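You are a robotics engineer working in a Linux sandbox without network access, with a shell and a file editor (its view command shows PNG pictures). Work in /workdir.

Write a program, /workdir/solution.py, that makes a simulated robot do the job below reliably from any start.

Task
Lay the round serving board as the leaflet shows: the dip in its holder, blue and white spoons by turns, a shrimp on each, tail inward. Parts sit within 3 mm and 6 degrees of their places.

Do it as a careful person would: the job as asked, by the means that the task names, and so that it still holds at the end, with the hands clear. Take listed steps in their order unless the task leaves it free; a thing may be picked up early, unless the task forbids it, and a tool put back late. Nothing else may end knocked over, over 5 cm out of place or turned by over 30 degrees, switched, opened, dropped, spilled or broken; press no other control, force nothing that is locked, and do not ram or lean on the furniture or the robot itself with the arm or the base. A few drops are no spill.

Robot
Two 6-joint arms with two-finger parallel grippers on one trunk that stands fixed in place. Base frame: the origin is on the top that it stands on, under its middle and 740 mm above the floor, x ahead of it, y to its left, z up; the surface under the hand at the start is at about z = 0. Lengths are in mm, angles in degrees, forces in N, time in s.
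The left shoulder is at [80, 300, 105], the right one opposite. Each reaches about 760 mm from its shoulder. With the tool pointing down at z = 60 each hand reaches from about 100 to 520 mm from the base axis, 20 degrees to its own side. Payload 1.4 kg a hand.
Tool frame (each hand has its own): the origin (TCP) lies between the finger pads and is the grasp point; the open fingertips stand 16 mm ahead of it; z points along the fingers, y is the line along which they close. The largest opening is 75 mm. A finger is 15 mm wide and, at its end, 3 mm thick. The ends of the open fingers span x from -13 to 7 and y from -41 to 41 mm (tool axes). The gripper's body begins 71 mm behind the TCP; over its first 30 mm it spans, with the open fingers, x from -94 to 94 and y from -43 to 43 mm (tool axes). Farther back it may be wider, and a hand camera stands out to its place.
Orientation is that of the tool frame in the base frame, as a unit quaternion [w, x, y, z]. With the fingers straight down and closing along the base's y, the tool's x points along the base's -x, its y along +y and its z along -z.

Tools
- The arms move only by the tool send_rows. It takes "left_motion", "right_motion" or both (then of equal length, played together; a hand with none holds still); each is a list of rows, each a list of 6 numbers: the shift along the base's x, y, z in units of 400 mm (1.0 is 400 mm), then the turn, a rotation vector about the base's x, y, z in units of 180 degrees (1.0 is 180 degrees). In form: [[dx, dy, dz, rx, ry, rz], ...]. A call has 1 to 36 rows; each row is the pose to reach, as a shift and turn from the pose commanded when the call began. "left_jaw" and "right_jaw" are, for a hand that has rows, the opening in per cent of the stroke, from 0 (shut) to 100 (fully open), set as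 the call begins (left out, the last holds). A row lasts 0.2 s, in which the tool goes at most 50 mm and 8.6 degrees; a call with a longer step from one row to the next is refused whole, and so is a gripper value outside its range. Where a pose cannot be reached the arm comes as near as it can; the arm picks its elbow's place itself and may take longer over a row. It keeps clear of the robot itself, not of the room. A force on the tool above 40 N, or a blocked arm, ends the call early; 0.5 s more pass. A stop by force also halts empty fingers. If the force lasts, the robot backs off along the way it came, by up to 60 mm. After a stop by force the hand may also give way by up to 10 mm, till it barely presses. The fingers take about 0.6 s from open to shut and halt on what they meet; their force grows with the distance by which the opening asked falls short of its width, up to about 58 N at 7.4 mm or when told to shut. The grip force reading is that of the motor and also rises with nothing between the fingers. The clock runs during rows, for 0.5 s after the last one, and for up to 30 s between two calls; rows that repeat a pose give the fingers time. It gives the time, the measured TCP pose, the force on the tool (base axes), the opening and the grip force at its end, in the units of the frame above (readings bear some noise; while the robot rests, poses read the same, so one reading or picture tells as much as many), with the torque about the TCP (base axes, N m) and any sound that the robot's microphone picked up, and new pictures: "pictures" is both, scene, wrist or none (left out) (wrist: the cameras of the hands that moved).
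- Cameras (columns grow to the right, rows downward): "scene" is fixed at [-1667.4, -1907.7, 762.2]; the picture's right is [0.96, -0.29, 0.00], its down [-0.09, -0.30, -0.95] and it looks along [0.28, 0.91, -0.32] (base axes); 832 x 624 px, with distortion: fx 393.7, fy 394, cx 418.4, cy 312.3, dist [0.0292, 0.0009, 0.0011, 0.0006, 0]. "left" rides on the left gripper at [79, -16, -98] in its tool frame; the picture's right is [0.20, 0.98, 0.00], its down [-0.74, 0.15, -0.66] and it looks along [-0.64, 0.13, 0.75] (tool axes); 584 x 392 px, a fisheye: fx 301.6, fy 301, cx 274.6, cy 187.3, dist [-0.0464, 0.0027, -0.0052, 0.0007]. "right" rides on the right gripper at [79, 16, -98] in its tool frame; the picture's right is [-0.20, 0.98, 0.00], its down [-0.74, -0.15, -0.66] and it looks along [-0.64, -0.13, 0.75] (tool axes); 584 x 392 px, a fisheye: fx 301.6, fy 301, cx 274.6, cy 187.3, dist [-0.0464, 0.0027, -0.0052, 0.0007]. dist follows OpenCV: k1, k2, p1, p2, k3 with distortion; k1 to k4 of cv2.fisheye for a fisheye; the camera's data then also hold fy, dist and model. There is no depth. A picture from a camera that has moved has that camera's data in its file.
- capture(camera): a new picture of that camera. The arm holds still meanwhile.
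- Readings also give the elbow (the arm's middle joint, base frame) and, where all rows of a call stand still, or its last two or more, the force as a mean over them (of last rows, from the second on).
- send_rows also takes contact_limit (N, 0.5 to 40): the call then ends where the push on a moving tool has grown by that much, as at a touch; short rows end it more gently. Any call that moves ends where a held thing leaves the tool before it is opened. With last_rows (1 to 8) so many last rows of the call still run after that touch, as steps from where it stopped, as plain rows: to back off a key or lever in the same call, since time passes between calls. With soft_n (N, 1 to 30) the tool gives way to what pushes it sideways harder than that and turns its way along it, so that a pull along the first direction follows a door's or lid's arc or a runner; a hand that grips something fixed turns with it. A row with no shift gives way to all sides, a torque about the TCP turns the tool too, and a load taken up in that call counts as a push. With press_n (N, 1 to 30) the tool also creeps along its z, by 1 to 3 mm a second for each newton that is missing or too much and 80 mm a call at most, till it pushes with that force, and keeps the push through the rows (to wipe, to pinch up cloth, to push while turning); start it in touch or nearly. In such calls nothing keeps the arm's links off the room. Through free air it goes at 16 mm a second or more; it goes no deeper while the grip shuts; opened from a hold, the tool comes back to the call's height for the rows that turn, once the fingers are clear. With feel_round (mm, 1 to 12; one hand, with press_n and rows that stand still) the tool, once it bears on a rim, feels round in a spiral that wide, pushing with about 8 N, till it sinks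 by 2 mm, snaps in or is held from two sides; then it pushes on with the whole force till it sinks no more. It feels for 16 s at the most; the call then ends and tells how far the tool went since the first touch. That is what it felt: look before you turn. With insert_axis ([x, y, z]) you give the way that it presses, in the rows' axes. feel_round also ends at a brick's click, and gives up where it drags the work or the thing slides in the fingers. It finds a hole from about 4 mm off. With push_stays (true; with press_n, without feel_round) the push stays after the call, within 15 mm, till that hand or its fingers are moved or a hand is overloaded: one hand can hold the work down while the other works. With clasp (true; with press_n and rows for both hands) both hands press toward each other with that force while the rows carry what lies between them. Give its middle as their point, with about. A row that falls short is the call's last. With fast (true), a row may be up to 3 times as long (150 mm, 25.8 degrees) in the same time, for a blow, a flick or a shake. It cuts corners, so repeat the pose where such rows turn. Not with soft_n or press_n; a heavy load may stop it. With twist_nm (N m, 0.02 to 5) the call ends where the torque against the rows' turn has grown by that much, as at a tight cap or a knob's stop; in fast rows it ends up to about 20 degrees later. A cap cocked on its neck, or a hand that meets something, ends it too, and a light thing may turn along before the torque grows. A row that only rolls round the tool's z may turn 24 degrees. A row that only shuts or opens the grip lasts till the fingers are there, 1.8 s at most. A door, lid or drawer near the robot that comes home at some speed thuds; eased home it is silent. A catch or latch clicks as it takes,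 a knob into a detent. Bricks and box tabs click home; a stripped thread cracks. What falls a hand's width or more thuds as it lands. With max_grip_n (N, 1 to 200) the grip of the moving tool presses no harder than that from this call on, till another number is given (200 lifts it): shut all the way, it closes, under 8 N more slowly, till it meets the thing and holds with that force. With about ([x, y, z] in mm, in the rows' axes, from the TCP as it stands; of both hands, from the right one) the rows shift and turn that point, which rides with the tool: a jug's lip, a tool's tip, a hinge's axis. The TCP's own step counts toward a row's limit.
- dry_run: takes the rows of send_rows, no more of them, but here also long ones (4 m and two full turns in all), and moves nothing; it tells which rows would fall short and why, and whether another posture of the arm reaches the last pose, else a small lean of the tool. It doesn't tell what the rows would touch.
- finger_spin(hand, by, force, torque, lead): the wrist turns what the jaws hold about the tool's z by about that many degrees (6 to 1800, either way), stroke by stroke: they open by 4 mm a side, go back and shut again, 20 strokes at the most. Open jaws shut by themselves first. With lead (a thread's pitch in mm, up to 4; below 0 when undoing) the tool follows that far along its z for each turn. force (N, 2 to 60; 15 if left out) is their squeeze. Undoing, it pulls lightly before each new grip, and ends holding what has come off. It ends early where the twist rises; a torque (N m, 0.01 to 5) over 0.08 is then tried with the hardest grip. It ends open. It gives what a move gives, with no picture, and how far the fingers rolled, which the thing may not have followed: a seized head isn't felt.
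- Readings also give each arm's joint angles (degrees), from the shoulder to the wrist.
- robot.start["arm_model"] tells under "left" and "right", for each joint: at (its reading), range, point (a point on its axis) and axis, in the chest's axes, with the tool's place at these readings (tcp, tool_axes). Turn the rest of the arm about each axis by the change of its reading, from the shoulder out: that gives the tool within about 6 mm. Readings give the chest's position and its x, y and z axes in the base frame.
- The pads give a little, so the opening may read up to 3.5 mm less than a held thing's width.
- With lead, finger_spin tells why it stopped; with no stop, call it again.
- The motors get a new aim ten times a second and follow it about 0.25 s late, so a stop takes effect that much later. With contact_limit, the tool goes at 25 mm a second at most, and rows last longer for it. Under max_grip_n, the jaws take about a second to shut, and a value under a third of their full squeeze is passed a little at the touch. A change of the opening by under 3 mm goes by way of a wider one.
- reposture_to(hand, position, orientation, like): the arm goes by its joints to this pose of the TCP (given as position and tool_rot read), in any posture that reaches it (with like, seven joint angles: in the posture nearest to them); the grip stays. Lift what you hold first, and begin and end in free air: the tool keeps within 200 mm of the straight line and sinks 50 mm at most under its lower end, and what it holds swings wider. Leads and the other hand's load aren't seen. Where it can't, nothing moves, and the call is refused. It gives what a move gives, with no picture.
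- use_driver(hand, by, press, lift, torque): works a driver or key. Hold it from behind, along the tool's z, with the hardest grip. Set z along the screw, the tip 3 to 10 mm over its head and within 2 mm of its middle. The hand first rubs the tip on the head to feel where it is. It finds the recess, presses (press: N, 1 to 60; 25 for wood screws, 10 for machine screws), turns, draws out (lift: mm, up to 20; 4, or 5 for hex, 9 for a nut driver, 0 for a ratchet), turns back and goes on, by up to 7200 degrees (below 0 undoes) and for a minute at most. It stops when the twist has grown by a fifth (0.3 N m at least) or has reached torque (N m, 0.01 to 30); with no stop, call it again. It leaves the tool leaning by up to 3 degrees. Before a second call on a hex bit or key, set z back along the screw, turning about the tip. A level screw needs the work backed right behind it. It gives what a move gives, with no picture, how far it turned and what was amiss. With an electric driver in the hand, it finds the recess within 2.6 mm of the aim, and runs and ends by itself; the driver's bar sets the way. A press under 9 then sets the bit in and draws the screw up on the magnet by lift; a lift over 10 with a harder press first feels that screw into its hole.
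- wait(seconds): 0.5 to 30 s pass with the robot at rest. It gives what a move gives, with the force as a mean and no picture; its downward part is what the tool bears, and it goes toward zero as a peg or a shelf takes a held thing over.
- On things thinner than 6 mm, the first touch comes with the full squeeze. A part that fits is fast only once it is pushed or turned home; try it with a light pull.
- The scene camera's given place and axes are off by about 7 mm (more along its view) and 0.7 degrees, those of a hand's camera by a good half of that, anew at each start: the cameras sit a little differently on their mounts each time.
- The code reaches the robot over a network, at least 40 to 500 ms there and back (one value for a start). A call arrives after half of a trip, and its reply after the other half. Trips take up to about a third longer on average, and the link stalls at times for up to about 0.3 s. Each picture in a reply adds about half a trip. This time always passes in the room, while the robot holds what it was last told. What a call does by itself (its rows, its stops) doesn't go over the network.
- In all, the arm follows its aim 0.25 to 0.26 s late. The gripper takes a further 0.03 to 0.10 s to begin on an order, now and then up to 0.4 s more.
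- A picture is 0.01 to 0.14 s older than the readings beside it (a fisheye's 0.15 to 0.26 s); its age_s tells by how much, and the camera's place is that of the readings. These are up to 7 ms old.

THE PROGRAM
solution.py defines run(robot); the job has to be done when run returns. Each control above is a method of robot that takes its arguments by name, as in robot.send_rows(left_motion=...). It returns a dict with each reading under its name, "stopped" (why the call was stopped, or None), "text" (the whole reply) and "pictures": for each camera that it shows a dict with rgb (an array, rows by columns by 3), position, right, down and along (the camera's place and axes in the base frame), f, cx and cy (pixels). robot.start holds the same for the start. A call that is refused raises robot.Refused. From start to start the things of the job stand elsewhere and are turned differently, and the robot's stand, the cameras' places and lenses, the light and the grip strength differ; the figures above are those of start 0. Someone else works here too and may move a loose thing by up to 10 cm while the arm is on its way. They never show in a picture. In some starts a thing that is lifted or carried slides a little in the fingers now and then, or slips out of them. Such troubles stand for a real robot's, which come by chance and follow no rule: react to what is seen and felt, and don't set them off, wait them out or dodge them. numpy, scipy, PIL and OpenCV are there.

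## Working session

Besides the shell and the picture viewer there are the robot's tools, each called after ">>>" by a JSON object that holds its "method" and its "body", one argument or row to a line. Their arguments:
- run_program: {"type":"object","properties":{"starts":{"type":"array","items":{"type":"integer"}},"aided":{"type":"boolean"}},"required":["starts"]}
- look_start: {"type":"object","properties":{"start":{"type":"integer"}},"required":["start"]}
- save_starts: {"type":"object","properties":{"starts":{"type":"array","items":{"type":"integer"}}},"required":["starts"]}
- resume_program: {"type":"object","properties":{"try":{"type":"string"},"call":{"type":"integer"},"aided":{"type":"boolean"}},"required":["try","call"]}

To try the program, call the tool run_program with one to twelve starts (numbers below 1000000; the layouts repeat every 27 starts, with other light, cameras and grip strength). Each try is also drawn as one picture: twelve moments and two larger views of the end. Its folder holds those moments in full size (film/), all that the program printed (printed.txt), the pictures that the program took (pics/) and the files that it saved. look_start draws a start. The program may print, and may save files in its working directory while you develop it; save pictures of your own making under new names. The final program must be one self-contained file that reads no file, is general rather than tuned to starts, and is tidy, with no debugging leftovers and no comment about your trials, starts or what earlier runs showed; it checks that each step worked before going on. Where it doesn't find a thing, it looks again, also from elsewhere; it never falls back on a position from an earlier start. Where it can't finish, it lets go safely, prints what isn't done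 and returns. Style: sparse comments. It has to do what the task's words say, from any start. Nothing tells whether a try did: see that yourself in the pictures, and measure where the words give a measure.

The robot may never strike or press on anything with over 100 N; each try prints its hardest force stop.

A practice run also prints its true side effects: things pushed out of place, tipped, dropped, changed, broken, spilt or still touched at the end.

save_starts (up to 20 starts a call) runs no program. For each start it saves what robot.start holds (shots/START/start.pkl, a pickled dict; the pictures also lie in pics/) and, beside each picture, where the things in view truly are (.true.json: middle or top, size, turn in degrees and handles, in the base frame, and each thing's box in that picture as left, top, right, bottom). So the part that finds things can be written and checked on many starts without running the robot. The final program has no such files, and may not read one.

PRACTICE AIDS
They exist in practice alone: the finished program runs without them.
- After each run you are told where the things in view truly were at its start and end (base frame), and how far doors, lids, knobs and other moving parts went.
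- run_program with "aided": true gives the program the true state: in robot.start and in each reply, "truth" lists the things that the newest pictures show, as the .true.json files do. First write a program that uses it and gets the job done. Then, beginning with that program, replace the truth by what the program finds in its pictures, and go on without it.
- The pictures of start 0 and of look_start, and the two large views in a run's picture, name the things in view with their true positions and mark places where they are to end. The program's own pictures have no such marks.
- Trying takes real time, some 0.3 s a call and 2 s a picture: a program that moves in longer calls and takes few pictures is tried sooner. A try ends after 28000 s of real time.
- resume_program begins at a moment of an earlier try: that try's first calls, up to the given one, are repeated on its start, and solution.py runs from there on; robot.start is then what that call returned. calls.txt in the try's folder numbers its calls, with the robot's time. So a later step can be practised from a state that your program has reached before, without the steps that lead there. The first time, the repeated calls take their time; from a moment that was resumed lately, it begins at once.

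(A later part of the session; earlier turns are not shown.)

```bash
cd /workdir && wc -l src/*.py && cat src/80_job.py
```

```text
  105 src/10_geometry.py
   88 src/20_kinematics.py
  160 src/30_arm.py
  107 src/40_shapes.py
  431 src/50_vision.py
  206 src/60_plan.py
  217 src/70_scene.py
  601 src/80_job.py
 1915 total
# The job

NEAR_BOARD = np.array([2, 2, 1.2, .15, .15, .7])
IN_FINGERS = np.array([1, .3, 1, .3, 1, 1])
SPOON_RIM = SEAT_FLOOR + 19.5
FOOT_ROOM = 59.0
# Offsets, along and across the fingers, that are tried where a part stands on a rim.
FEELERS = [(0, 0), (-1.6, 0), (1.6, 0), (0, 1.5), (0, -1.5), (-3.2, 0), (3.2, 0)]


def seat_pose(kind, seat):
    """A part's place, in the frame of the board."""
    if kind in ROUND:
        return shift(z=SEAT_FLOOR + 11 * (kind == "dip"))
    return turn(2, 60 * seat) @ shift(SEAT_RING, 0, SEAT_FLOOR + 23.5 * (kind == "shrimp"))


def tip_height(tool, opening):
    return apply(tool, finger_shape(opening)[0][1] * [[(1, 1, 1)], [(1, -1, 1)]])[..., 2].min()


def miss_of(kind, pose, target):
    if kind in ROUND:
        target = target @ turn(2, yaw_of(pose) - yaw_of(target))
    return between(pose, target)


class Job(Scene):
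    def __init__(self, robot):
        super().__init__(robot)
        self.mishaps = (Trouble, robot.Refused, ValueError)
        self.arm, self.posture, self.first_blue = self.arms[0], None, 0
        self.load = self.held = self.source = self.seat = None
        self.tries, self.draws, self.patience, self.in_doubt = 0, 0, 25, False
        self.missed, self.redone, self.in_the_way = [], [], []

    # Planning

    def goal(self, kind, seat):
        return self.board.pose @ seat_pose(kind, seat)

    def vacant(self, kind):
        seats = range(1 if kind in ROUND else 6)
        if "spoon" in kind:
            seats = seats[(self.first_blue + (kind == "white spoon")) % 2::2]
        return [seat for seat in seats if all(part.seat != seat for part in self.of(kind))]

    def loose(self, kind):
        return [part for part in self.of(kind) if part.seat is None]

    def beneath(self, pose):
        return [part for part in self.parts if apart(part.pose, pose) < 15]

    @staticmethod
    def bearer(parts, pose):
        return next((part for part in parts if apart(part.pose, pose) < 15 and part.pose[2, 3] < pose[2, 3] - 5), None)

    def efforts(self, kind, pose, opening, askew=False):
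        """The cost of holding a part at this pose, for each arm and grip."""
        space = self.space(*self.beneath(pose))
        grips, awkward = grasps(kind, askew)
        return np.array([stances(space, arm, kind, pose, grips, opening)[1] for arm in self.arms]) + awkward / 2

    def takes(self, part, askew=False):
        """The cost of taking the part, for each arm and grip. The hand leans with a rolled shrimp."""
        unlike = lean_of(grasps(part.kind, askew)[0]) - np.clip(roll_of(inv(upright(part)) @ part.pose), -28, 28)
        return self.efforts(part.kind, upright(part), gape(part.kind, askew), askew) + (unlike / 16)**2

    def transfers(self, kind, parts, seats):
        """The cost of a transfer in one go, for each part, seat, arm and grip."""
        take = np.array([self.takes(part) for part in parts])
        return take[:, None] + [self.efforts(kind, self.goal(kind, seat), WIDTH[kind] + 8) for seat in seats]

    def choose_colours(self):
        """Picks the seats for the blue spoons."""
        costs = [np.minimum(self.transfers(kind, self.of(kind), range(6)).min((2, 3)), 30)
                 if self.of(kind) else np.zeros((1, 6)) for kind in ("blue spoon", "white spoon")]
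        self.first_blue = min((0, 1), key=lambda first: sum(
            cost[linear_sum_assignment(cost)].sum() for cost in (costs[0][:, first::2], costs[1][:, 1 - first::2])))

    def plan(self, kind):
        """The next part to move and its seat. Parts on the board or close by it come first."""
        parts, seats = self.loose(kind), self.vacant(kind)
        costs = self.transfers(kind, parts, seats).min((2, 3))
        ways = np.array([[apart(part.pose, self.goal(kind, seat)) for seat in seats] for part in parts])
        costs = np.minimum(costs, 30) + np.sqrt(ways) / 5
        i, j = min(zip(*linear_sum_assignment(costs)), key=lambda pair: (
            min(self.off_board(parts[pair[0]]), 70), costs[pair]))
        note('plan', kind, parts[i].pose[:3, 3], 'seat', seats[j], costs[i, j])
        return parts[i], seats[j]

    def off_board(self, part):
        return norm((apply(part.pose, part.points) - self.board.middle)[:, :2], axis=1).min() - BOARD_RADIUS

    def choose_grip(self, part, seat):
        """The arm, grip and opening to take the part with: to its seat, or else to a free spot."""
        kind, costs = part.kind, self.transfers(part.kind, [part], [seat])[0, 0]
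        if costs.min() < np.inf and self.ready_for(kind):
            a, g = np.unravel_index(costs.argmin(), costs.shape)
            return self.arms[a], grasps(kind)[0][g], gape(kind)
        for askew in (False, True):
            options = []
            for arm, cost in zip(self.arms, self.takes(part, askew)):
                at = np.argsort(cost)[:min(8, np.isfinite(cost).sum())]
                if len(at):
                    relays = self.relays(part, seat, arm, grasps(kind, askew)[0][at], cost[at], gape(kind))
                    options += [(*relay, arm) for relay in relays]
            if options:
                _, _, grip, arm = min(options, key=lambda option: option[0])
                return arm, grip, gape(kind, askew)
        return None

    def relays(self, part, seat, arm, grips, costs, opening):
        """Free spots where the arm can put the part down, to be taken anew: cost, pose, grip."""
        kind, space = part.kind, self.space(part)
        x, y, heading = np.random.default_rng(0).uniform((30, -480, 0), (540, 480, 360), (6000, 3)).T
        poses = shift(x, y + arm.foot[1, 3], REST_HEIGHT.get(kind, 0)) @ turn(2, heading)
        points = apply(poses, skin(kind)[::12])
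        i, j = np.moveaxis(np.round((points - TABLE[0, 0]) / CELL).astype(int), -1, 0)[:2]
        free = cv2.erode(self.bare, np.ones((7, 7)))[i, j].min(1) > .5
        free[free] = space.tree.query(points[free], distance_upper_bound=20)[0].min(1) > 18
        onward = self.efforts(kind, self.goal(kind, seat), WIDTH[kind] + 8) + grasps(kind)[1] / 2
        # A shrimp that has rolled far is turned back one flat side at a time.
        rest, options = turn(0, -36 * np.trunc(lean_of(grips[0]) / 38) * (kind == "shrimp")), []
        rest = shift(z=max(3.5 - tip_height(poses[0] @ rest @ grips[0], opening), 0)) @ rest
        for pose in poses[free][:1200]:
            first = stances(space, arm, kind, pose @ rest, grips, opening)[1] + costs
            if first.min() < np.inf:
                cost = min((stances(space, taker, kind, pose, grasps(kind)[0][put < np.inf], gape(kind))[1]
                            + put[put < np.inf]).min(initial=np.inf) for taker, put in zip(self.arms, onward))
                if cost < np.inf:
                    cost += apart(pose, part.pose) / 300 + max(280 - apart(pose, self.board.pose), 0) / 20
                    options.append((first.min() + cost, pose @ rest, grips[first.argmin()]))
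            if len(options) == 20:
                break
        return options

    def elbow_room(self, pose):
        """How far the spoons on a board at this pose keep from the axes of the arms' feet."""
        spoons = apply(pose @ seat_pose("blue spoon", np.arange(6)), skin("blue spoon"))
        return min(norm((spoons - arm.base()[:3, 3])[..., :2], axis=2).min() for arm in self.arms)

    def cramped(self):
        return self.draws < 4 and not self.board.riders and self.elbow_room(self.board.pose) < FOOT_ROOM

    def make_room(self):
        """Draws the empty board a little away from an arm's foot, by its middle hollow."""
        board, space = self.board, self.space(self.board)
        arm = self.arm = self.nearest(board.middle)

        def cost(move):
            pose = shift(*move) @ board.pose
            spare = space.tree.query(apply(pose, board.points))[0].min()
            return norm(move) + 3 * max(FOOT_ROOM + 6 - self.elbow_room(pose), 0) + max(12 - spare, 0)

        move = min(lathe([(length, 0) for length in range(6, 34, 3)]), key=cost)
        headings = bearing(move[1], move[0]) + np.array([-105, -90, -75, 75, 90, 105])
        tools = shift(*board.pose[:2, 3], SEAT_FLOOR + 1.5 + FINGERTIP) @ turn(2, headings) @ DOWN
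        tool = tools[effort(space, arm, tools, 4, 6).argmin()]
        note('make room', self.elbow_room(board.pose), move, arm.solve(tool), effort(space, arm, tools, 4, 6), board)
        self.travel(arm, arm.solve(raised(arm, tool)), opening=4)
        home, self.in_doubt = board.pose, True
        if agreement(track([self.look(arm)], board, home, NEAR_BOARD), board) > .4:
            tool, lead = shift(*(board.pose - home)[:3, 3]) @ tool, unit(move) * 16
            arm.glide(tool)
            for _ in range(9):
                drive({arm: paced(np.linspace(arm.aim, arm.solve(shift(*lead) @ tool), 5), .15)})
                left = (tool - arm.tool())[:3, 3] + move + 18 * unit(move)
                note(' left', left, lead)
                if left @ unit(move) < 2:
                    break
                lead += .6 * left + unit(move) * (8 - .6 * left @ unit(move))
            drive({arm: paced(np.linspace(arm.aim, arm.solve(shift(*(move - left)[:2]) @ tool), 5), .35)})
            lift(arm)
            board.move(shift(*move) @ home)
        self.follow_board(self.look_at(arm, board.middle, 260, 4))
        note(' room', self.elbow_room(board.pose), board.pose[:3, 3], yaw_of(board.pose), board)
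        self.in_doubt = False

    # Taking

    def forget(self, part):
        self.parts.remove(part)
        self.missed.append((part.kind, part.middle * (1, 1, 0) + (0, 0, 15)))
        self.unseat(part)

    def unseat(self, part):
        part.seat, part.hidden_below = None, -np.inf
        if part in self.board.riders:
            self.board.riders.remove(part)

    def look_past(self, part):
        """A view of the part, in which what stands over it is hidden."""
        view = self.look(self.arm)
        for other in self.parts:
            if other.middle[2] > part.middle[2] + 5 and apart(other.pose, part.pose) < 150:
                view.hide(other)
        return view

    def locate(self, part, home, views):
        """Corrects the pose of a lying part by a new picture."""
        views.append(self.look_past(part))
        before = part.pose
        play = spread(part, 5, 1.5, .2, 4)
        if part.kind == "shrimp":
            track(views[:2], part, home, play + 20 * np.eye(6)[3], (10, 5, 3, 2))
            if abs(roll_of(part.pose) - roll_of(home)) > 5:
                home = part.pose
        score = agreement(track(views, part, home, play, (10, 5, 3, 2)), part)
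        if score < .55 and len(views) > 1:
            del views[:-1]
            score = agreement(track(views, part, home, play, (14, 8, 4, 2)), part)
        note(' locate', len(views), score, between(before, part.pose), part)
        if score < .4:
            part.pose = home
            self.forget(part)
            raise Astray(f"the {part.kind} is not where it was")

    def prod(self, part):
        """Pushes a part that the fingers can't get round toward open ground."""
        space, others, home = self.space(), self.space(part), part.pose
        points, options = apply(home, skin(part.kind)[::3]), []
        middle = np.r_[home[:2, 3], max(points[:, 2].min(), 0) + 6 + FINGERTIP]
        for arm, way, back in itertools.product(self.arms, ring(1, 1, 0, 24), (26, 34, 42, 50)):
            tools = shift(*middle - back * way) @ turn(2, bearing(way[1], way[0]) + np.arange(0, 360, 90)) @ DOWN
            ends = shift(*(back + 18) * way) @ tools
            cost = effort(space, arm, tools, 2, 6) + effort(others, arm, ends, 2, 6) + (.5, 0, .5, 0)
            room = np.minimum(others.tree.query(points + np.outer((10, 25, 40), way)[:, None])[0].min(1), 20)
            options.append((cost.min() + back / 30 - room.sum() / 4, arm, tools[cost.argmin()], ends[cost.argmin()]))
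        cost, arm, tool, end = min(options, key=lambda option: option[0])
        note(' prod', cost, arm.side, tool[:3, 3], end[:3, 3], yaw_of(tool), yaw_of(home))
        if cost == np.inf:
            self.forget(part)
            raise Trouble(f"no hand can take the {part.kind}")
        self.arm, self.posture = arm, arm.solve(tool)
        self.travel(arm, arm.solve(raised(arm, tool)), opening=40)
        self.locate(part, home, [])
        self.forget(part)
        self.in_doubt = bool(self.board.riders)
        arm.set_jaws(2)
        arm.glide(*shift(*(part.pose - home)[:3, 3]) @ [tool, end])
        lift(arm)

    def tackle(self, part, seat):
        self.seat, choice = seat, self.choose_grip(part, seat)
        if choice is None:
            self.prod(part)
        else:
            self.fetch(part, *choice)

    def fetch(self, part, arm, grip, opening):
        kind, self.arm = part.kind, arm
        if kind == "shrimp" and self.bearer(self.parts, part.pose):
            # The fingers stay within and above the spoon's rim.
            grip, opening = shift(z=1) @ grip, opening - 7
        tool = stances(self.space(*self.beneath(part.pose)), arm, kind, upright(part), grip[None], opening)[0][0]
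        home = tool @ inv(grip) if kind in ROUND else part.pose
        views, self.posture = [], arm.solve(tool)
        note(' fetch', arm.side, Rotation.from_matrix((grip @ DOWN)[:3, :3]).as_euler('ZXY', degrees=True), arm.solve(tool))
        self.travel(arm, arm.solve(raised(arm, tool)), opening=opening)
        self.locate(part, home, views)
        if kind == "shrimp":
            twin = copy.copy(part)
            if turn_over(views, twin) > .7 and norm(between(home, twin.pose)[3:]) > 25:
                part.pose = twin.pose
                raise Astray("the shrimp has turned over")
        for rise, tolerance in ((25, (3.5, 3.5, 8, 4)), (0, (2, 1.1 if kind == "shrimp" else 2, 1.3, 2.5))):
            arm.glide(raised(arm, upright(part) @ grip, rise))
            for attempt in itertools.count():
                self.locate(part, home, views)
                miss = between(arm.tool() @ inv(grip), raised(arm, upright(part) @ grip, rise) @ inv(grip))
                note('  miss', rise, miss)
                errors = np.abs([norm(miss[:2]), miss[:3] @ tool[:3, 1], miss[2], norm(miss[3:])]) / tolerance
                if (errors < 1 + attempt / 7 * np.array([1, 2, attempt / 2, 1])).all():
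                    break
                if attempt == 7:
                    self.forget(part)
                    raise Trouble(f"the fingers do not get to the {kind}")
                arm.correct(inv(grip), miss)
        arm.set_jaws(0, max_grip_n=4.5 if kind == "shrimp" else 20)
        self.unseat(part)
        self.load, self.held, self.source, self.tries = part, inv(arm.tool()) @ part.pose, arm.tool(), 0
< truncated lines 293-311 >
...ad))[0].min(1) - 7, space.room(arm, arm.solve(poses), arm.opening) - 2)
            return norm(step) / 2 + 10 * step.any() + (np.minimum(spare, 0)**2).sum()

        step = np.zeros(3)
        if cost(step) > 14:
            step = min([step, *lathe([(length, 0) for length in range(8, 41, 8)], count=12)], key=cost)
        if step.any():
            note(' draw out', step, cost(np.zeros(3)), cost(step))
            arm.glide(raised(arm, tool, 9), shift(*step) @ raised(arm, tool, 9))
            self.source = shift(*step) @ tool

    def check_grip(self):
        if self.arm.opening < WIDTH[self.load.kind] / 2:
            part, self.load = self.load, None
            part.pose = self.arm.tool() @ self.held
            self.forget(part)
            self.in_doubt = bool(self.board.riders)
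            raise Astray(f"the {part.kind} is not in the fingers")

    def gauge(self):
        """Measures the part in the fingers. Returns the view of all else."""
        part, view = self.load, self.look(self.arm)
        self.check_grip()
        part.pose = expected = view.tool @ self.held
        steady = agreement(view.sights([part], 2), part)

        def fit(sag, swing):
            part.pose = shift(z=-sag) @ view.tool @ shift(z=8) @ turn(1, swing) @ shift(z=-8) @ self.held
            sights = adjust([view], {part: spread(part, 1.5, 2.5, 5, 1.5) * IN_FINGERS}, (10, 5, 3, 2), slack=RIGID)
            return sum(s.quality * s.share for s in sights), agreement(sights, part), inv(view.tool) @ part.pose

        _, score, held = fit(0, 0)
        enough = max(steady + .15, .5)
        if max(score, steady) < .5:
            fits = [fit(sag, swing) for sag in (0, 5) for swing in range(-60, 61, 10)]
            (_, score, held), enough = max(fits, key=lambda fit: fit[0]), max(steady + .2, .65)
        note(' gauge', self.arm.opening, steady, score, 'TAKEN' * bool(score > enough), between(expected, view.tool @ held))
        if score > enough:
            self.held = held
        part.pose = view.tool @ self.held
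        view.hide(part)
        return view

    # Setting down

    def carry(self, tool):
        """Takes the load to above this pose of the tool."""
        arm, self.posture = self.arm, self.arm.solve(tool)
        self.travel(arm, arm.solve(raised(arm, tool)), [self.load], apply(self.held, skin(self.load.kind)[::10]))

    def put_back(self):
        """Sets the load down where it was taken or, if there is no way there, below where it is."""
        arm, part = self.arm, self.load
        note(' put back')
        with contextlib.suppress(*self.mishaps):
            self.carry(self.source)
        below, points = self.space(part).tree, apply(arm.tool() @ self.held, skin(part.kind))
        drops = np.arange(0, max(points[:, 2].min(), 1))
        drop = next((drop for drop in drops if below.query(points - (0, 0, drop))[0].min() < 2), drops[-1])
        with contextlib.suppress(*self.mishaps):
            arm.glide(shift(z=-drop) @ arm.tool())
        part.pose = arm.tool() @ self.held
        self.forget(part)
        self.release()

    def deliver(self):
        """Takes the load to its seat or, where this grip won't do for that, to a free spot."""
        arm, part, seat = self.arm, self.load, self.seat
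        kind, grip = part.kind, inv(self.held)[None]
        target = self.goal(kind, seat)
        tool, cost = stances(self.space(part, *self.beneath(target)), arm, kind, target, grip, arm.opening + 4)
        self.tries += 1
        if self.in_doubt or self.tries > 5:
            return self.put_back()
        rolled = kind == "shrimp" and abs(lean_of(grip[0])) > 19
        if cost[0] == np.inf or rolled or arm.opening > WIDTH[kind] + 2 or self.tries > 3 or not self.ready_for(kind):
            relays = self.relays(part, seat, arm, grip, 0, arm.opening + 4)
            if not relays:
                return self.put_back()
            seat, target = None, min(relays, key=lambda relay: relay[0])[1]
            tool, _ = stances(self.space(part), arm, kind, target, grip, arm.opening + 4)
        note(' deliver', seat, target[:3, 3], arm.solve(tool[0]))
        self.carry(tool[0])
        # The arm's own errors at this posture are put on a copy of the board.
        board, views = copy.deepcopy(self.board), []
        place = inv(board.pose) @ target
        support = self.bearer(board.riders, target)
        board.riders = [thing for thing in board.riders if thing is support or apart(thing.pose, target) > 15]

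        def miss(share=1.0):
            views.append(self.gauge())
            if seat is not None:
                sights = track(views, board, self.board.pose, NEAR_BOARD)
                note('  board', agreement(sights, board), agreement(sights, *board.riders), [(round(float(s.share), 2), round(float(s.quality), 2)) for s in sights if s.thing is support], between(self.board.pose, board.pose), (part, board))
                gone = [s for s in sights if s.thing is support and s.share > .25 and s.quality < .45]
                if len(views) == 1 and (gone or agreement(sights, board, *board.riders) < .25):
                    self.in_doubt = True
                    raise Trouble("the board is not as it was")
            aim = board.pose @ place
            if support is not None:
                aim = shift(*share * (support.pose - aim)[:2, 3]) @ aim
            if kind == "shrimp" and seat is not None:
                # The fingers open above the spoon's rim, lest they jam in its bowl.
                aim = shift(z=max(.8, SPOON_RIM + 4 - tip_height(place @ inv(self.held), arm.opening + 4))) @ aim
            return miss_of(kind, part.pose, aim)

        try:
            self.lower(miss, 0 if seat is None else DEPTH[kind], 6 if seat is None else 1)
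        finally:
            part.hidden_below = -np.inf
        part.pose = level(part.pose, target[2, 3]) @ turn(0, roll_of(target))
        self.release()
        if seat is not None:
            part.hidden_below = place[2, 3] + DEPTH[kind] if DEPTH[kind] else -np.inf
            view = self.look(arm)
            seen = copy.deepcopy(view.free)
            view.hide(part)
            track(views[:1] + [view], board, self.board.pose, NEAR_BOARD)
            view.free, view.slack = seen, np.zeros(6)
            view.update()
            part.pose = board.pose @ level(inv(board.pose) @ part.pose, place[2, 3])
            score = agreement(adjust([view], {part: spread(part, 1, .3, .3, 3)}, (6, 3, 2), slack=RIGID), part)
            note(' set', score, miss_of(kind, board.pose @ place, part.pose), (part, board))
            part.pose, part.seat = self.board.pose @ inv(board.pose) @ part.pose, seat
            self.board.riders.append(part)
            self.in_doubt = score < .55

    def lower(self, miss, depth, ease):
        """Lines the load up above its hollow and lowers it in short steps, measuring after each."""
        arm, part = self.arm, self.load
        for along, across in FEELERS:
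            offset = np.r_[arm.tool()[:2, :2] @ (along, across), 0, 0, 0, 0]
            step = miss()
            floor = part.pose[2, 3] + step[2]
            part.hidden_below = floor + depth if depth else -np.inf
            arm.glide(nudge(part.pose, step + offset + np.eye(6)[2] * (depth + 5)) @ inv(self.held))
            asked = last = np.inf
            for attempt in range(18):
                step = miss(np.interp(last, (6, 16), (.4, 1))) + offset
                aside, height = norm(step[:2]), -step[2]
                note('  miss', step)
                if aside > 10 or norm(step[3:]) > 8:
                    raise Astray(f"the {part.kind} has slid in the fingers")
                stalled = asked < -1 and last - height < -asked / 4
                error = max(aside / .7, abs(step[5]) / 1.2) / (ease + (attempt / 10)**2)
                if (height < 1.2 or stalled and height < 3.2) and error < (2 if depth else 1):
                    return
                if stalled and height >= 3.2 and depth:
                    break
                if error > 1.3 and height > depth - 1 and depth:
                    step[2] += depth + 2
                step[2] = max(step[2], -7)
                asked, last = step[2], height
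                arm.correct(self.held, step)
            else:
                if height < 3.2:
                    return
                break
        raise Trouble(f"the {part.kind} does not go into its place")

    def release(self):
        arm, self.load = self.arm, None
        width = arm.opening
        arm.set_jaws(width + 7)
        if arm.opening < width + 4.5:
            note(' jam', arm.opening)
            arm.set_jaws((arm.opening + width) / 2)
            arm.glide(raised(arm, arm.tool(), 5))
        arm.set_jaws(width + 16)
        lift(arm)

    # Checking

    def fault(self, part):
        """How badly a seated part lies; over 1, it is laid anew."""
        goal, centre = self.goal(part.kind, part.seat), inv(part.pose) @ np.r_[part.middle, 1]
        miss = miss_of(part.kind, goal @ shift(centre[0]), part.pose @ shift(centre[0]))
        if part.kind in ROUND:
            return norm(miss[:2]) / 4
        return max(norm(miss[:2]) / (2.45 if part.kind == "shrimp" else 2.6), abs(miss[5]) / 4.2)

    def inspect(self):
        """Looks at the board from several sides. Parts that sit badly count as loose again."""
        board, home = self.board, self.board.pose
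        arm = min(self.arms, key=lambda arm: apart(arm.foot, home) - 120 * (arm is self.arm))
        views = self.look_at(arm, board.middle, 230, 4)
        score = try_out(views, board, lying(board), (8, 4, 2))
        note('inspect board', score, between(home, board.pose))
        if score < .5:
            return self.follow_board(views)
        if abs(between(home, board.pose)[5]) < 1.2:
            # Covered hollows tell little of how the board is turned.
            board.move(shift(*board.pose[:2, 3]) @ turn(2, yaw_of(home)))
        for part in board.riders:
            if sum(view.clearness(part.middle, 40) for view in views) < .6:
                views += self.look_at(self.nearest(part.middle), part.middle, 210, 2)
        still = np.r_[NEAR_BOARD[:5], .15]
        seated = adjust(views, {board: still} | {part: spread(part, 3, .3, .5, 5) for part in board.riders}, (8, 5, 3, 2))
        twin = copy.deepcopy(board)
        free = adjust(views, {twin: still} | {part: spread(part, 3, 3, 6, 5) for part in twin.riders}, (8, 5, 3, 2))
        grades = [(part, agreement(seated, part), agreement(free, other), inv(twin.pose) @ other.pose)
                  for part, other in zip(board.riders, twin.riders)]
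        board.move(level(board.pose, 0))
        self.in_doubt = False
        for part, score, free_score, free_pose in sorted(grades, key=lambda grade: grade[0].pose[2, 3]):
            height = seat_pose(part.kind, part.seat)[2, 3]
            part.pose = level(part.pose, height)
            fault = self.fault(part)
            askew = tilt_of(free_pose) > 5 or free_pose[2, 3] > height + 2.5
            if askew and free_score > score + (-.02 if part.kind == "shrimp" else .08):
                part.pose, fault = board.pose @ free_pose, max(1.4, tilt_of(free_pose) / 6)
            note('inspect', part.kind, part.seat, score, free_score, 'free', free_pose[2, 3] - height, tilt_of(free_pose), 'fault', fault, -miss_of(part.kind, inv(self.goal(part.kind, part.seat)) @ part.pose, np.eye(4))[[0, 1, 5]], (part, board))
            bearer = self.bearer(self.parts, part.pose)
            if max(score, free_score) < (.6 if part.kind == "shrimp" else .45):
                self.forget(part)
            elif bearer and bearer.seat is None:
                # It rides along when its bearer is laid anew, and is judged after that.
                part.pose = self.goal(part.kind, part.seat)
            elif fault > 1 + .15 * self.redone.count((part.kind, part.seat)):
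                self.redone.append((part.kind, part.seat))
                self.unseat(part)

    def back_off(self):
        for arm in self.arms:
            if arm.tool()[2, 3] < 100:
                with contextlib.suppress(*self.mishaps):
                    if self.load is None and arm.opening < 15:
                        arm.set_jaws(30)
                    lift(arm)

    def due(self):
        return next((kind for kind in PARTS if self.vacant(kind)), None)

    def ready_for(self, kind):
        return kind == self.due() and not self.cramped()

    def step(self):
        kind, self.posture = self.due(), None
        if self.load is not None:
            self.check_grip()
            self.deliver()
            self.in_doubt |= self.due() != kind
        elif self.in_doubt:
            self.inspect()
        elif self.missed:
            self.search(*self.missed.pop(), [])
        elif self.in_the_way:
            part = self.in_the_way.pop()
            if part in self.parts:
                self.tackle(part, min(self.vacant(part.kind), key=lambda seat: apart(self.goal(part.kind, seat), part.pose)))
        elif self.cramped():
            self.draws += 1
            self.make_room()
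        elif self.loose(kind):
            if kind == "blue spoon" and not any("spoon" in part.kind for part in self.board.riders):
                self.choose_colours()
            self.tackle(*self.plan(kind))
        else:
            self.search(kind, self.board.middle, [])
            if not self.loose(kind):
                self.patience -= 6
                raise Astray(f"a {kind} is not to be seen")

    def work(self):
        self.survey()
        # What the spoons' handles would overhang, or the board be drawn against, is moved aside first.
        self.in_the_way = [part for part in self.parts
                           if self.off_board(part) < 45 and (part.kind == "shrimp" or self.cramped())]
        while self.patience > 0 and (self.in_doubt or self.due()):
            self.patience -= .1
            try:
                self.step()
            except self.mishaps as trouble:
                note('TROUBLE', repr(trouble))
                self.patience -= 1
                if self.posture is not None and not isinstance(trouble, Astray):
                    self.arm.snags.append(self.posture)
                self.back_off()

    def finish(self):
        if self.load is not None:
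            with contextlib.suppress(*self.mishaps):
                self.put_back()
        self.back_off()
        with contextlib.suppress(*self.mishaps):
            self.travel(self.arm, parked(self.arm), opening=STROKE)
        for kind in PARTS:
            if self.vacant(kind):
                print(f"Not done: {len(self.vacant(kind))} x {kind} not in place.")
        if self.in_doubt:
            print("Not done: the last check of the board.")


def run(robot):
    job = Job(robot)
    try:
        job.work()
    except job.mishaps as trouble:
        print(f"Stopped: {trouble}.")
    finally:
        job.finish()
```

```bash
cd /workdir && cat src/60_plan.py; cat dev/build.sh; cat dev/ed.py
```

```text
# Room to move in

POLE = np.vstack([beads((0, 0, 0, 53), (0, 0, 36, 55), 4), beads((0, 0, 55, 48), (0, 0, 90, 36), 3),
                  beads((0, 0, 105, 20), (-150, 0, 555, 20), 30)])
FOOT = np.vstack([beads((0, 0, -105, 43), (0, 0, -60, 42), 5), beads((0, 0, -40, 38), (0, 0, 0, 38), 3)])
# The robot itself keeps a hand out of this zone round each foot.
GUARDED = np.vstack([beads((0, -72, -73, 46), (0, 72, -73, 46), 5), beads((0, 0, -60, 71), (0, 0, -3, 51), 3)])


def gap(balls, others):
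    (centres, radii), (other_centres, other_radii) = balls, others
    squares = ((centres**2).sum(-1)[..., None] + (other_centres**2).sum(-1)[..., None, :]
               - 2 * centres @ np.swapaxes(other_centres, -1, -2))
    return (np.sqrt(abs(squares)) - radii[:, None] - other_radii).min((-1, -2))


def joined(groups):
    return np.concatenate([g[0] for g in groups], -2), np.concatenate([g[1] for g in groups])


class Space:
    """What an arm has to keep clear of: things, clutter, the table and the robot."""

    def __init__(self, things, clutter, postures):
        # A spoon in its seat turns at the least touch, so it is given a wider berth.
        berths = [apply(t.pose @ shift(0, side, 3), skin(t.kind))
                  for t in things if "spoon" in t.kind and t.seat is not None for side in (-4, 4)]
        self.tree = cKDTree(np.vstack([apply(t.pose, skin(t.kind)) for t in things] + berths + [clutter]))
        self.postures = postures

    def room(self, arm, q, opening, load=None):
        """Clearance at these joint angles, negative also beyond the joints' range."""
        within = joint_room(q) > 1.5
        room = joint_room(q) / 2 - 40
        if not within.any():
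            return room
        upper, fore, wrist, hand = arm.balls(q[within], opening)
        as_read = apply(links(q[within])[3] @ TIP, hand_balls(opening, arm.sign)[:, :3]), hand[1]
        zones = np.vstack([GUARDED + (a.foot - arm.foot)[:, 3] for a in self.postures])
        guard = np.minimum(gap(as_read, (zones[:, :3], zones[:, 3])), gap(hand, upper) - 9)
        if load is not None:
            hand = joined([hand, (apply(arm.tool(q[within]), load), np.full(len(load), 2.0))])
        moving = joined([fore, wrist, hand])
        fixed = [(POLE[:, :3], POLE[:, 3])] + [(apply(a.base(), FOOT[:, :3]), FOOT[:, 3]) for a in self.postures]
        for other, posture in self.postures.items():
            if other is not arm:
                fixed += [(c[::2], r[::2] + 12) for c, r in other.balls(posture, STROKE)]
        things = self.tree.query(moving[0], distance_upper_bound=80)[0]
        body = np.min([gap(moving, joined(fixed)), gap(hand, upper), guard], 0)
        room[within] = np.minimum((np.minimum(things, moving[0][..., 2]) - moving[1]).min(-1), 1.5 * body - 4)
        return np.minimum(room, 38)

    def route(self, arm, goal, load=None):
        """A dense joint path to the goal. With a load, the tool turns only about the vertical."""
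        ends = np.array([arm.aim, goal])
        a, b = (to_polar(inv(arm.foot) @ tool) for tool in arm.tool(ends))
        spare = self.room(arm, ends, arm.opening, load) - 1

        def through(knots):
            legs = map(np.linspace, [a, *knots], [*knots, b], (10, 18, 18, 10))
            return arm.solve(arm.foot @ from_polar(np.vstack(list(legs))))

        def lack(path, plenty=26):
            away = abs(np.nan_to_num(path)[:, None] - ends).max(2)
            wanted = np.minimum((spare + 1.5 * away).min(1), plenty)
            return np.maximum(wanted - self.room(arm, path, arm.opening, load), 0)

        def trials():
            for radius, rise in itertools.product((None, 300, 240, 380, 190), (None, 0, 30, 60)):
                knots = np.linspace(a, b, 3)
                knots[:, 1] = radius or knots[:, 1]
                knots[:, 2] = knots[:, 2] if rise is None else knots[:, 2].max() + rise
                yield knots
            scale = np.array([20, 40, 30, 25, 10, 6]) * (np.arange(6) < (6 if load is None else 4))
            for _ in range(400):
                yield best + RANDOM.normal(0, scale, (3, 6)) * (RANDOM.random((3, 6)) < .35)

        if load is None and not lack(np.linspace(*ends, 40)).any():
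            return np.linspace(*ends, 40)
        best, least = None, np.inf
        for knots in trials():
            amiss = norm(lack(through(knots)))
            if amiss < least:
                best, least = knots, amiss
            if least < 2:
                break
        if lack(through(best), 14).max() > 6:
            raise Trouble(f"the {arm.side} arm has no clear way")
        return through(best)


# Grasps

WIDTH = {"holder": 56.5, "dip": 48.0, "blue spoon": 44.0, "white spoon": 44.0, "shrimp": 26.5}
# Height of the gripped spot on the part, and how far the fingers reach past it.
BITE = {"holder": (24, 14), "dip": (38, 8), "blue spoon": (18, 9), "white spoon": (18, 9), "shrimp": (0, 3.5)}
# How deep a part sinks into what bears it.
DEPTH = {"holder": 6, "dip": 17, "blue spoon": 6, "white spoon": 6, "shrimp": 0}
FINGERTIP = 13.0
HOVER = 60.0


def parked(arm):
    return np.array([90.0 * arm.sign, 8, -12, 83, 0, 0])


def gape(kind, askew=False):
    return min(WIDTH[kind] + (14 if kind == "shrimp" else 20) + 30 * askew, 70 if askew else STROKE)


@functools.cache
def grasps(kind, askew=False):
    """Tool poses in the part's frame, and what each costs. Those askew only serve to fetch it."""
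    height, past = BITE[kind]
    flips, leans = ((0,) if kind in ROUND else (0, 180)), ((-14, 0, 14) if kind == "shrimp" else (0,))
    if askew:
        flips, leans, past = np.add.outer(flips, (-55, -42, -28, -14, 0, 14, 28, 42, 55)).ravel(), (-9, 0, 9), past - 2
    flip, lean, pitch = corners(flips, leans, np.arange(-40, 25 if kind == "shrimp" else 41, 8)).T
    poses = shift(z=height) @ turn(2, flip) @ turn(0, lean) @ turn(1, pitch) @ DOWN @ shift(2, 0, past - FINGERTIP)
    return poses, ((pitch - 6) / 24)**2 + (lean / 12)**2 + (wrap(flip, 180) / 20)**2


def upright(part):
    """The pose that a grip goes by: a shrimp is taken from above even where it has rolled over."""
    return part.pose @ turn(0, -roll_of(part.pose) * (part.kind == "shrimp"))


def lean_of(grip):
    """By how much the tool leans sideways on the part."""
    return bearing(grip[..., 1, 2], -grip[..., 2, 2])


def raised(arm, tool, rise=HOVER):
    """Poses above the given ones: out from under a shoulder, drawn in where the arm is too short."""
    inward = (arm.foot[:3, 3] - tool[..., :3, 3]) * (1, 1, 0)
    dodge = np.clip(165 - norm(inward, axis=-1, keepdims=True), 0, 35) * (rise > 30)
    best = None
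    for back in (40, 25, 12, -dodge):
        pose = shift(*np.moveaxis((back * unit(inward) + (0, 0, HOVER)) * rise / HOVER, -1, 0)) @ tool
        q = arm.solve(pose)
        within = (joint_room(q) > 3) & (q[..., 2] > -54)
        best = pose if best is None else np.where(within[..., None, None], pose, best)
    return best


def lift(arm, depth=0):
    tool = arm.tool()
    arm.glide(raised(arm, tool, max(depth, 6) + 8), raised(arm, tool))


def effort(space, arm, tools, opening, depth):
    """What it costs to stand at these tool poses and to come down on them; inf if it can't be done."""
    shape, tools = tools.shape[:-2], tools.reshape(-1, 4, 4)
    cost = np.full(len(tools), np.inf)
    q = arm.solve(tools)
    plumb = arm.solve(shift(z=max(depth, 6) + 8) @ tools)
    at = np.flatnonzero((joint_room(q) > 3) & (joint_room(plumb) > 1.5))
    room = space.room(arm, q[at], opening)
    at, room = at[room > 1.5], room[room > 1.5]
    above = arm.solve(raised(arm, tools[at]))
    for part in (.2, .4, .6, 1):
        room = np.minimum(room, space.room(arm, q[at] + part * (above - q[at]), opening))
    stops = np.minimum(joint_room(q[at]), joint_room(above))
    cost[at] = np.where(room > 1.5, 4 / np.maximum(room, 1) + 4 / np.maximum(stops, 1), np.inf)
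    snagged = sum(np.exp(-(norm(q[at] - snag, axis=1) / 20)**2) for snag in arm.snags)
    stretched = np.maximum(-38 - q[at, 2], 0) / 9
    cost[at] += np.where(snagged > 2.2, np.inf, 3 * snagged + stretched**2)
    return cost.reshape(shape)


def stances(space, arm, kind, pose, grips, opening):
    """For each grip on a part at this pose: the cheapest tool pose, and its cost."""
    spins = turn(2, np.arange(0, 360, 15) if kind in ROUND else [0])
    tools = pose @ spins[:, None] @ grips
    cost = effort(space, arm, tools, opening, DEPTH[kind])
    return tools[cost.argmin(0), np.arange(len(grips))], cost.min(0)


def vantages(space, arm, place, distance, count):
    """Postures, as unlike as may be, from which the camera looks down on the place."""
    yaw, pitch, roll, right, down, far = RANDOM.uniform(
        (-115, -35, -25, -.4, -.42, .9), (115, 25, 25, .4, -.15, 1.6), (8000, 6)).T
    way = place - arm.foot[:3, 3]
    tools = turn(2, bearing(way[1], way[0]) + yaw) @ turn(1, pitch) @ turn(0, roll) @ DOWN
    cameras = tools @ arm.camera_mount()
    rays = np.einsum("nij,nj->ni", cameras[:, :3, :3], unit(np.c_[right, down, np.ones(len(far))]))
    tools[:, :3, 3] = place - rays * distance * far[:, None] - cameras[:, :3, 3]
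    q = arm.solve(tools)
    at = np.flatnonzero((joint_room(q) > 5) & (tools[:, 2, 3] > 110) & (rays[:, 2] < -.5))[:700]
    at = at[space.room(arm, q[at], STROKE) > 35]
    if not len(at):
        return []
    q, sharpness = q[at], rays[at, 2]**2 / far[at]**2
    poses = np.array([arm.tool(q, arm.cal + .01 * step) for step in np.eye(18, len(arm.cal), -1) * CAL_SPREAD])
    slopes = ((poses[1:] - poses[0])[..., :3, :] * (200, 200, 200, 1)).reshape(17, len(q), 12) / .01
    gains = np.einsum("ink,jnk,n->nij", slopes, slopes, sharpness)
    chosen, fresh = [], np.ones(len(q), bool)
    while len(chosen) < count and fresh.any():
        chosen.append((np.linalg.slogdet(np.eye(17) + gains[chosen].sum(0) + gains)[1] * fresh).argmax())
        fresh &= norm(q - q[chosen[-1]], axis=1) > 28
    tour, left = [arm.aim], list(q[chosen])
    while left:
        tour.append(left.pop(np.argmin([norm(posture - tour[-1]) for posture in left])))
    return tour[1:]


cd /workdir && cat src/[1-8]0*.py dev/notes.py dev/rec.py > solution.py && python -m py_compile solution.py && rm -rf __pycache__
import glob
def path(p): return glob.glob(f'/workdir/src/{p}*.py')[0] if isinstance(p,int) else p
def sub(p,a,b):
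    p=path(p);s=open(p).read();assert s.count(a)==1,(p,a,s.count(a));open(p,'w').write(s.replace(a,b))
def span(p,a,b,new):
    p=path(p);s=open(p).read();assert s.count(a)==1,(p,a,s.count(a));i=s.index(a);j=s.index(b,i) if b else len(s);open(p,'w').write(s[:i]+new+s[j:])
```

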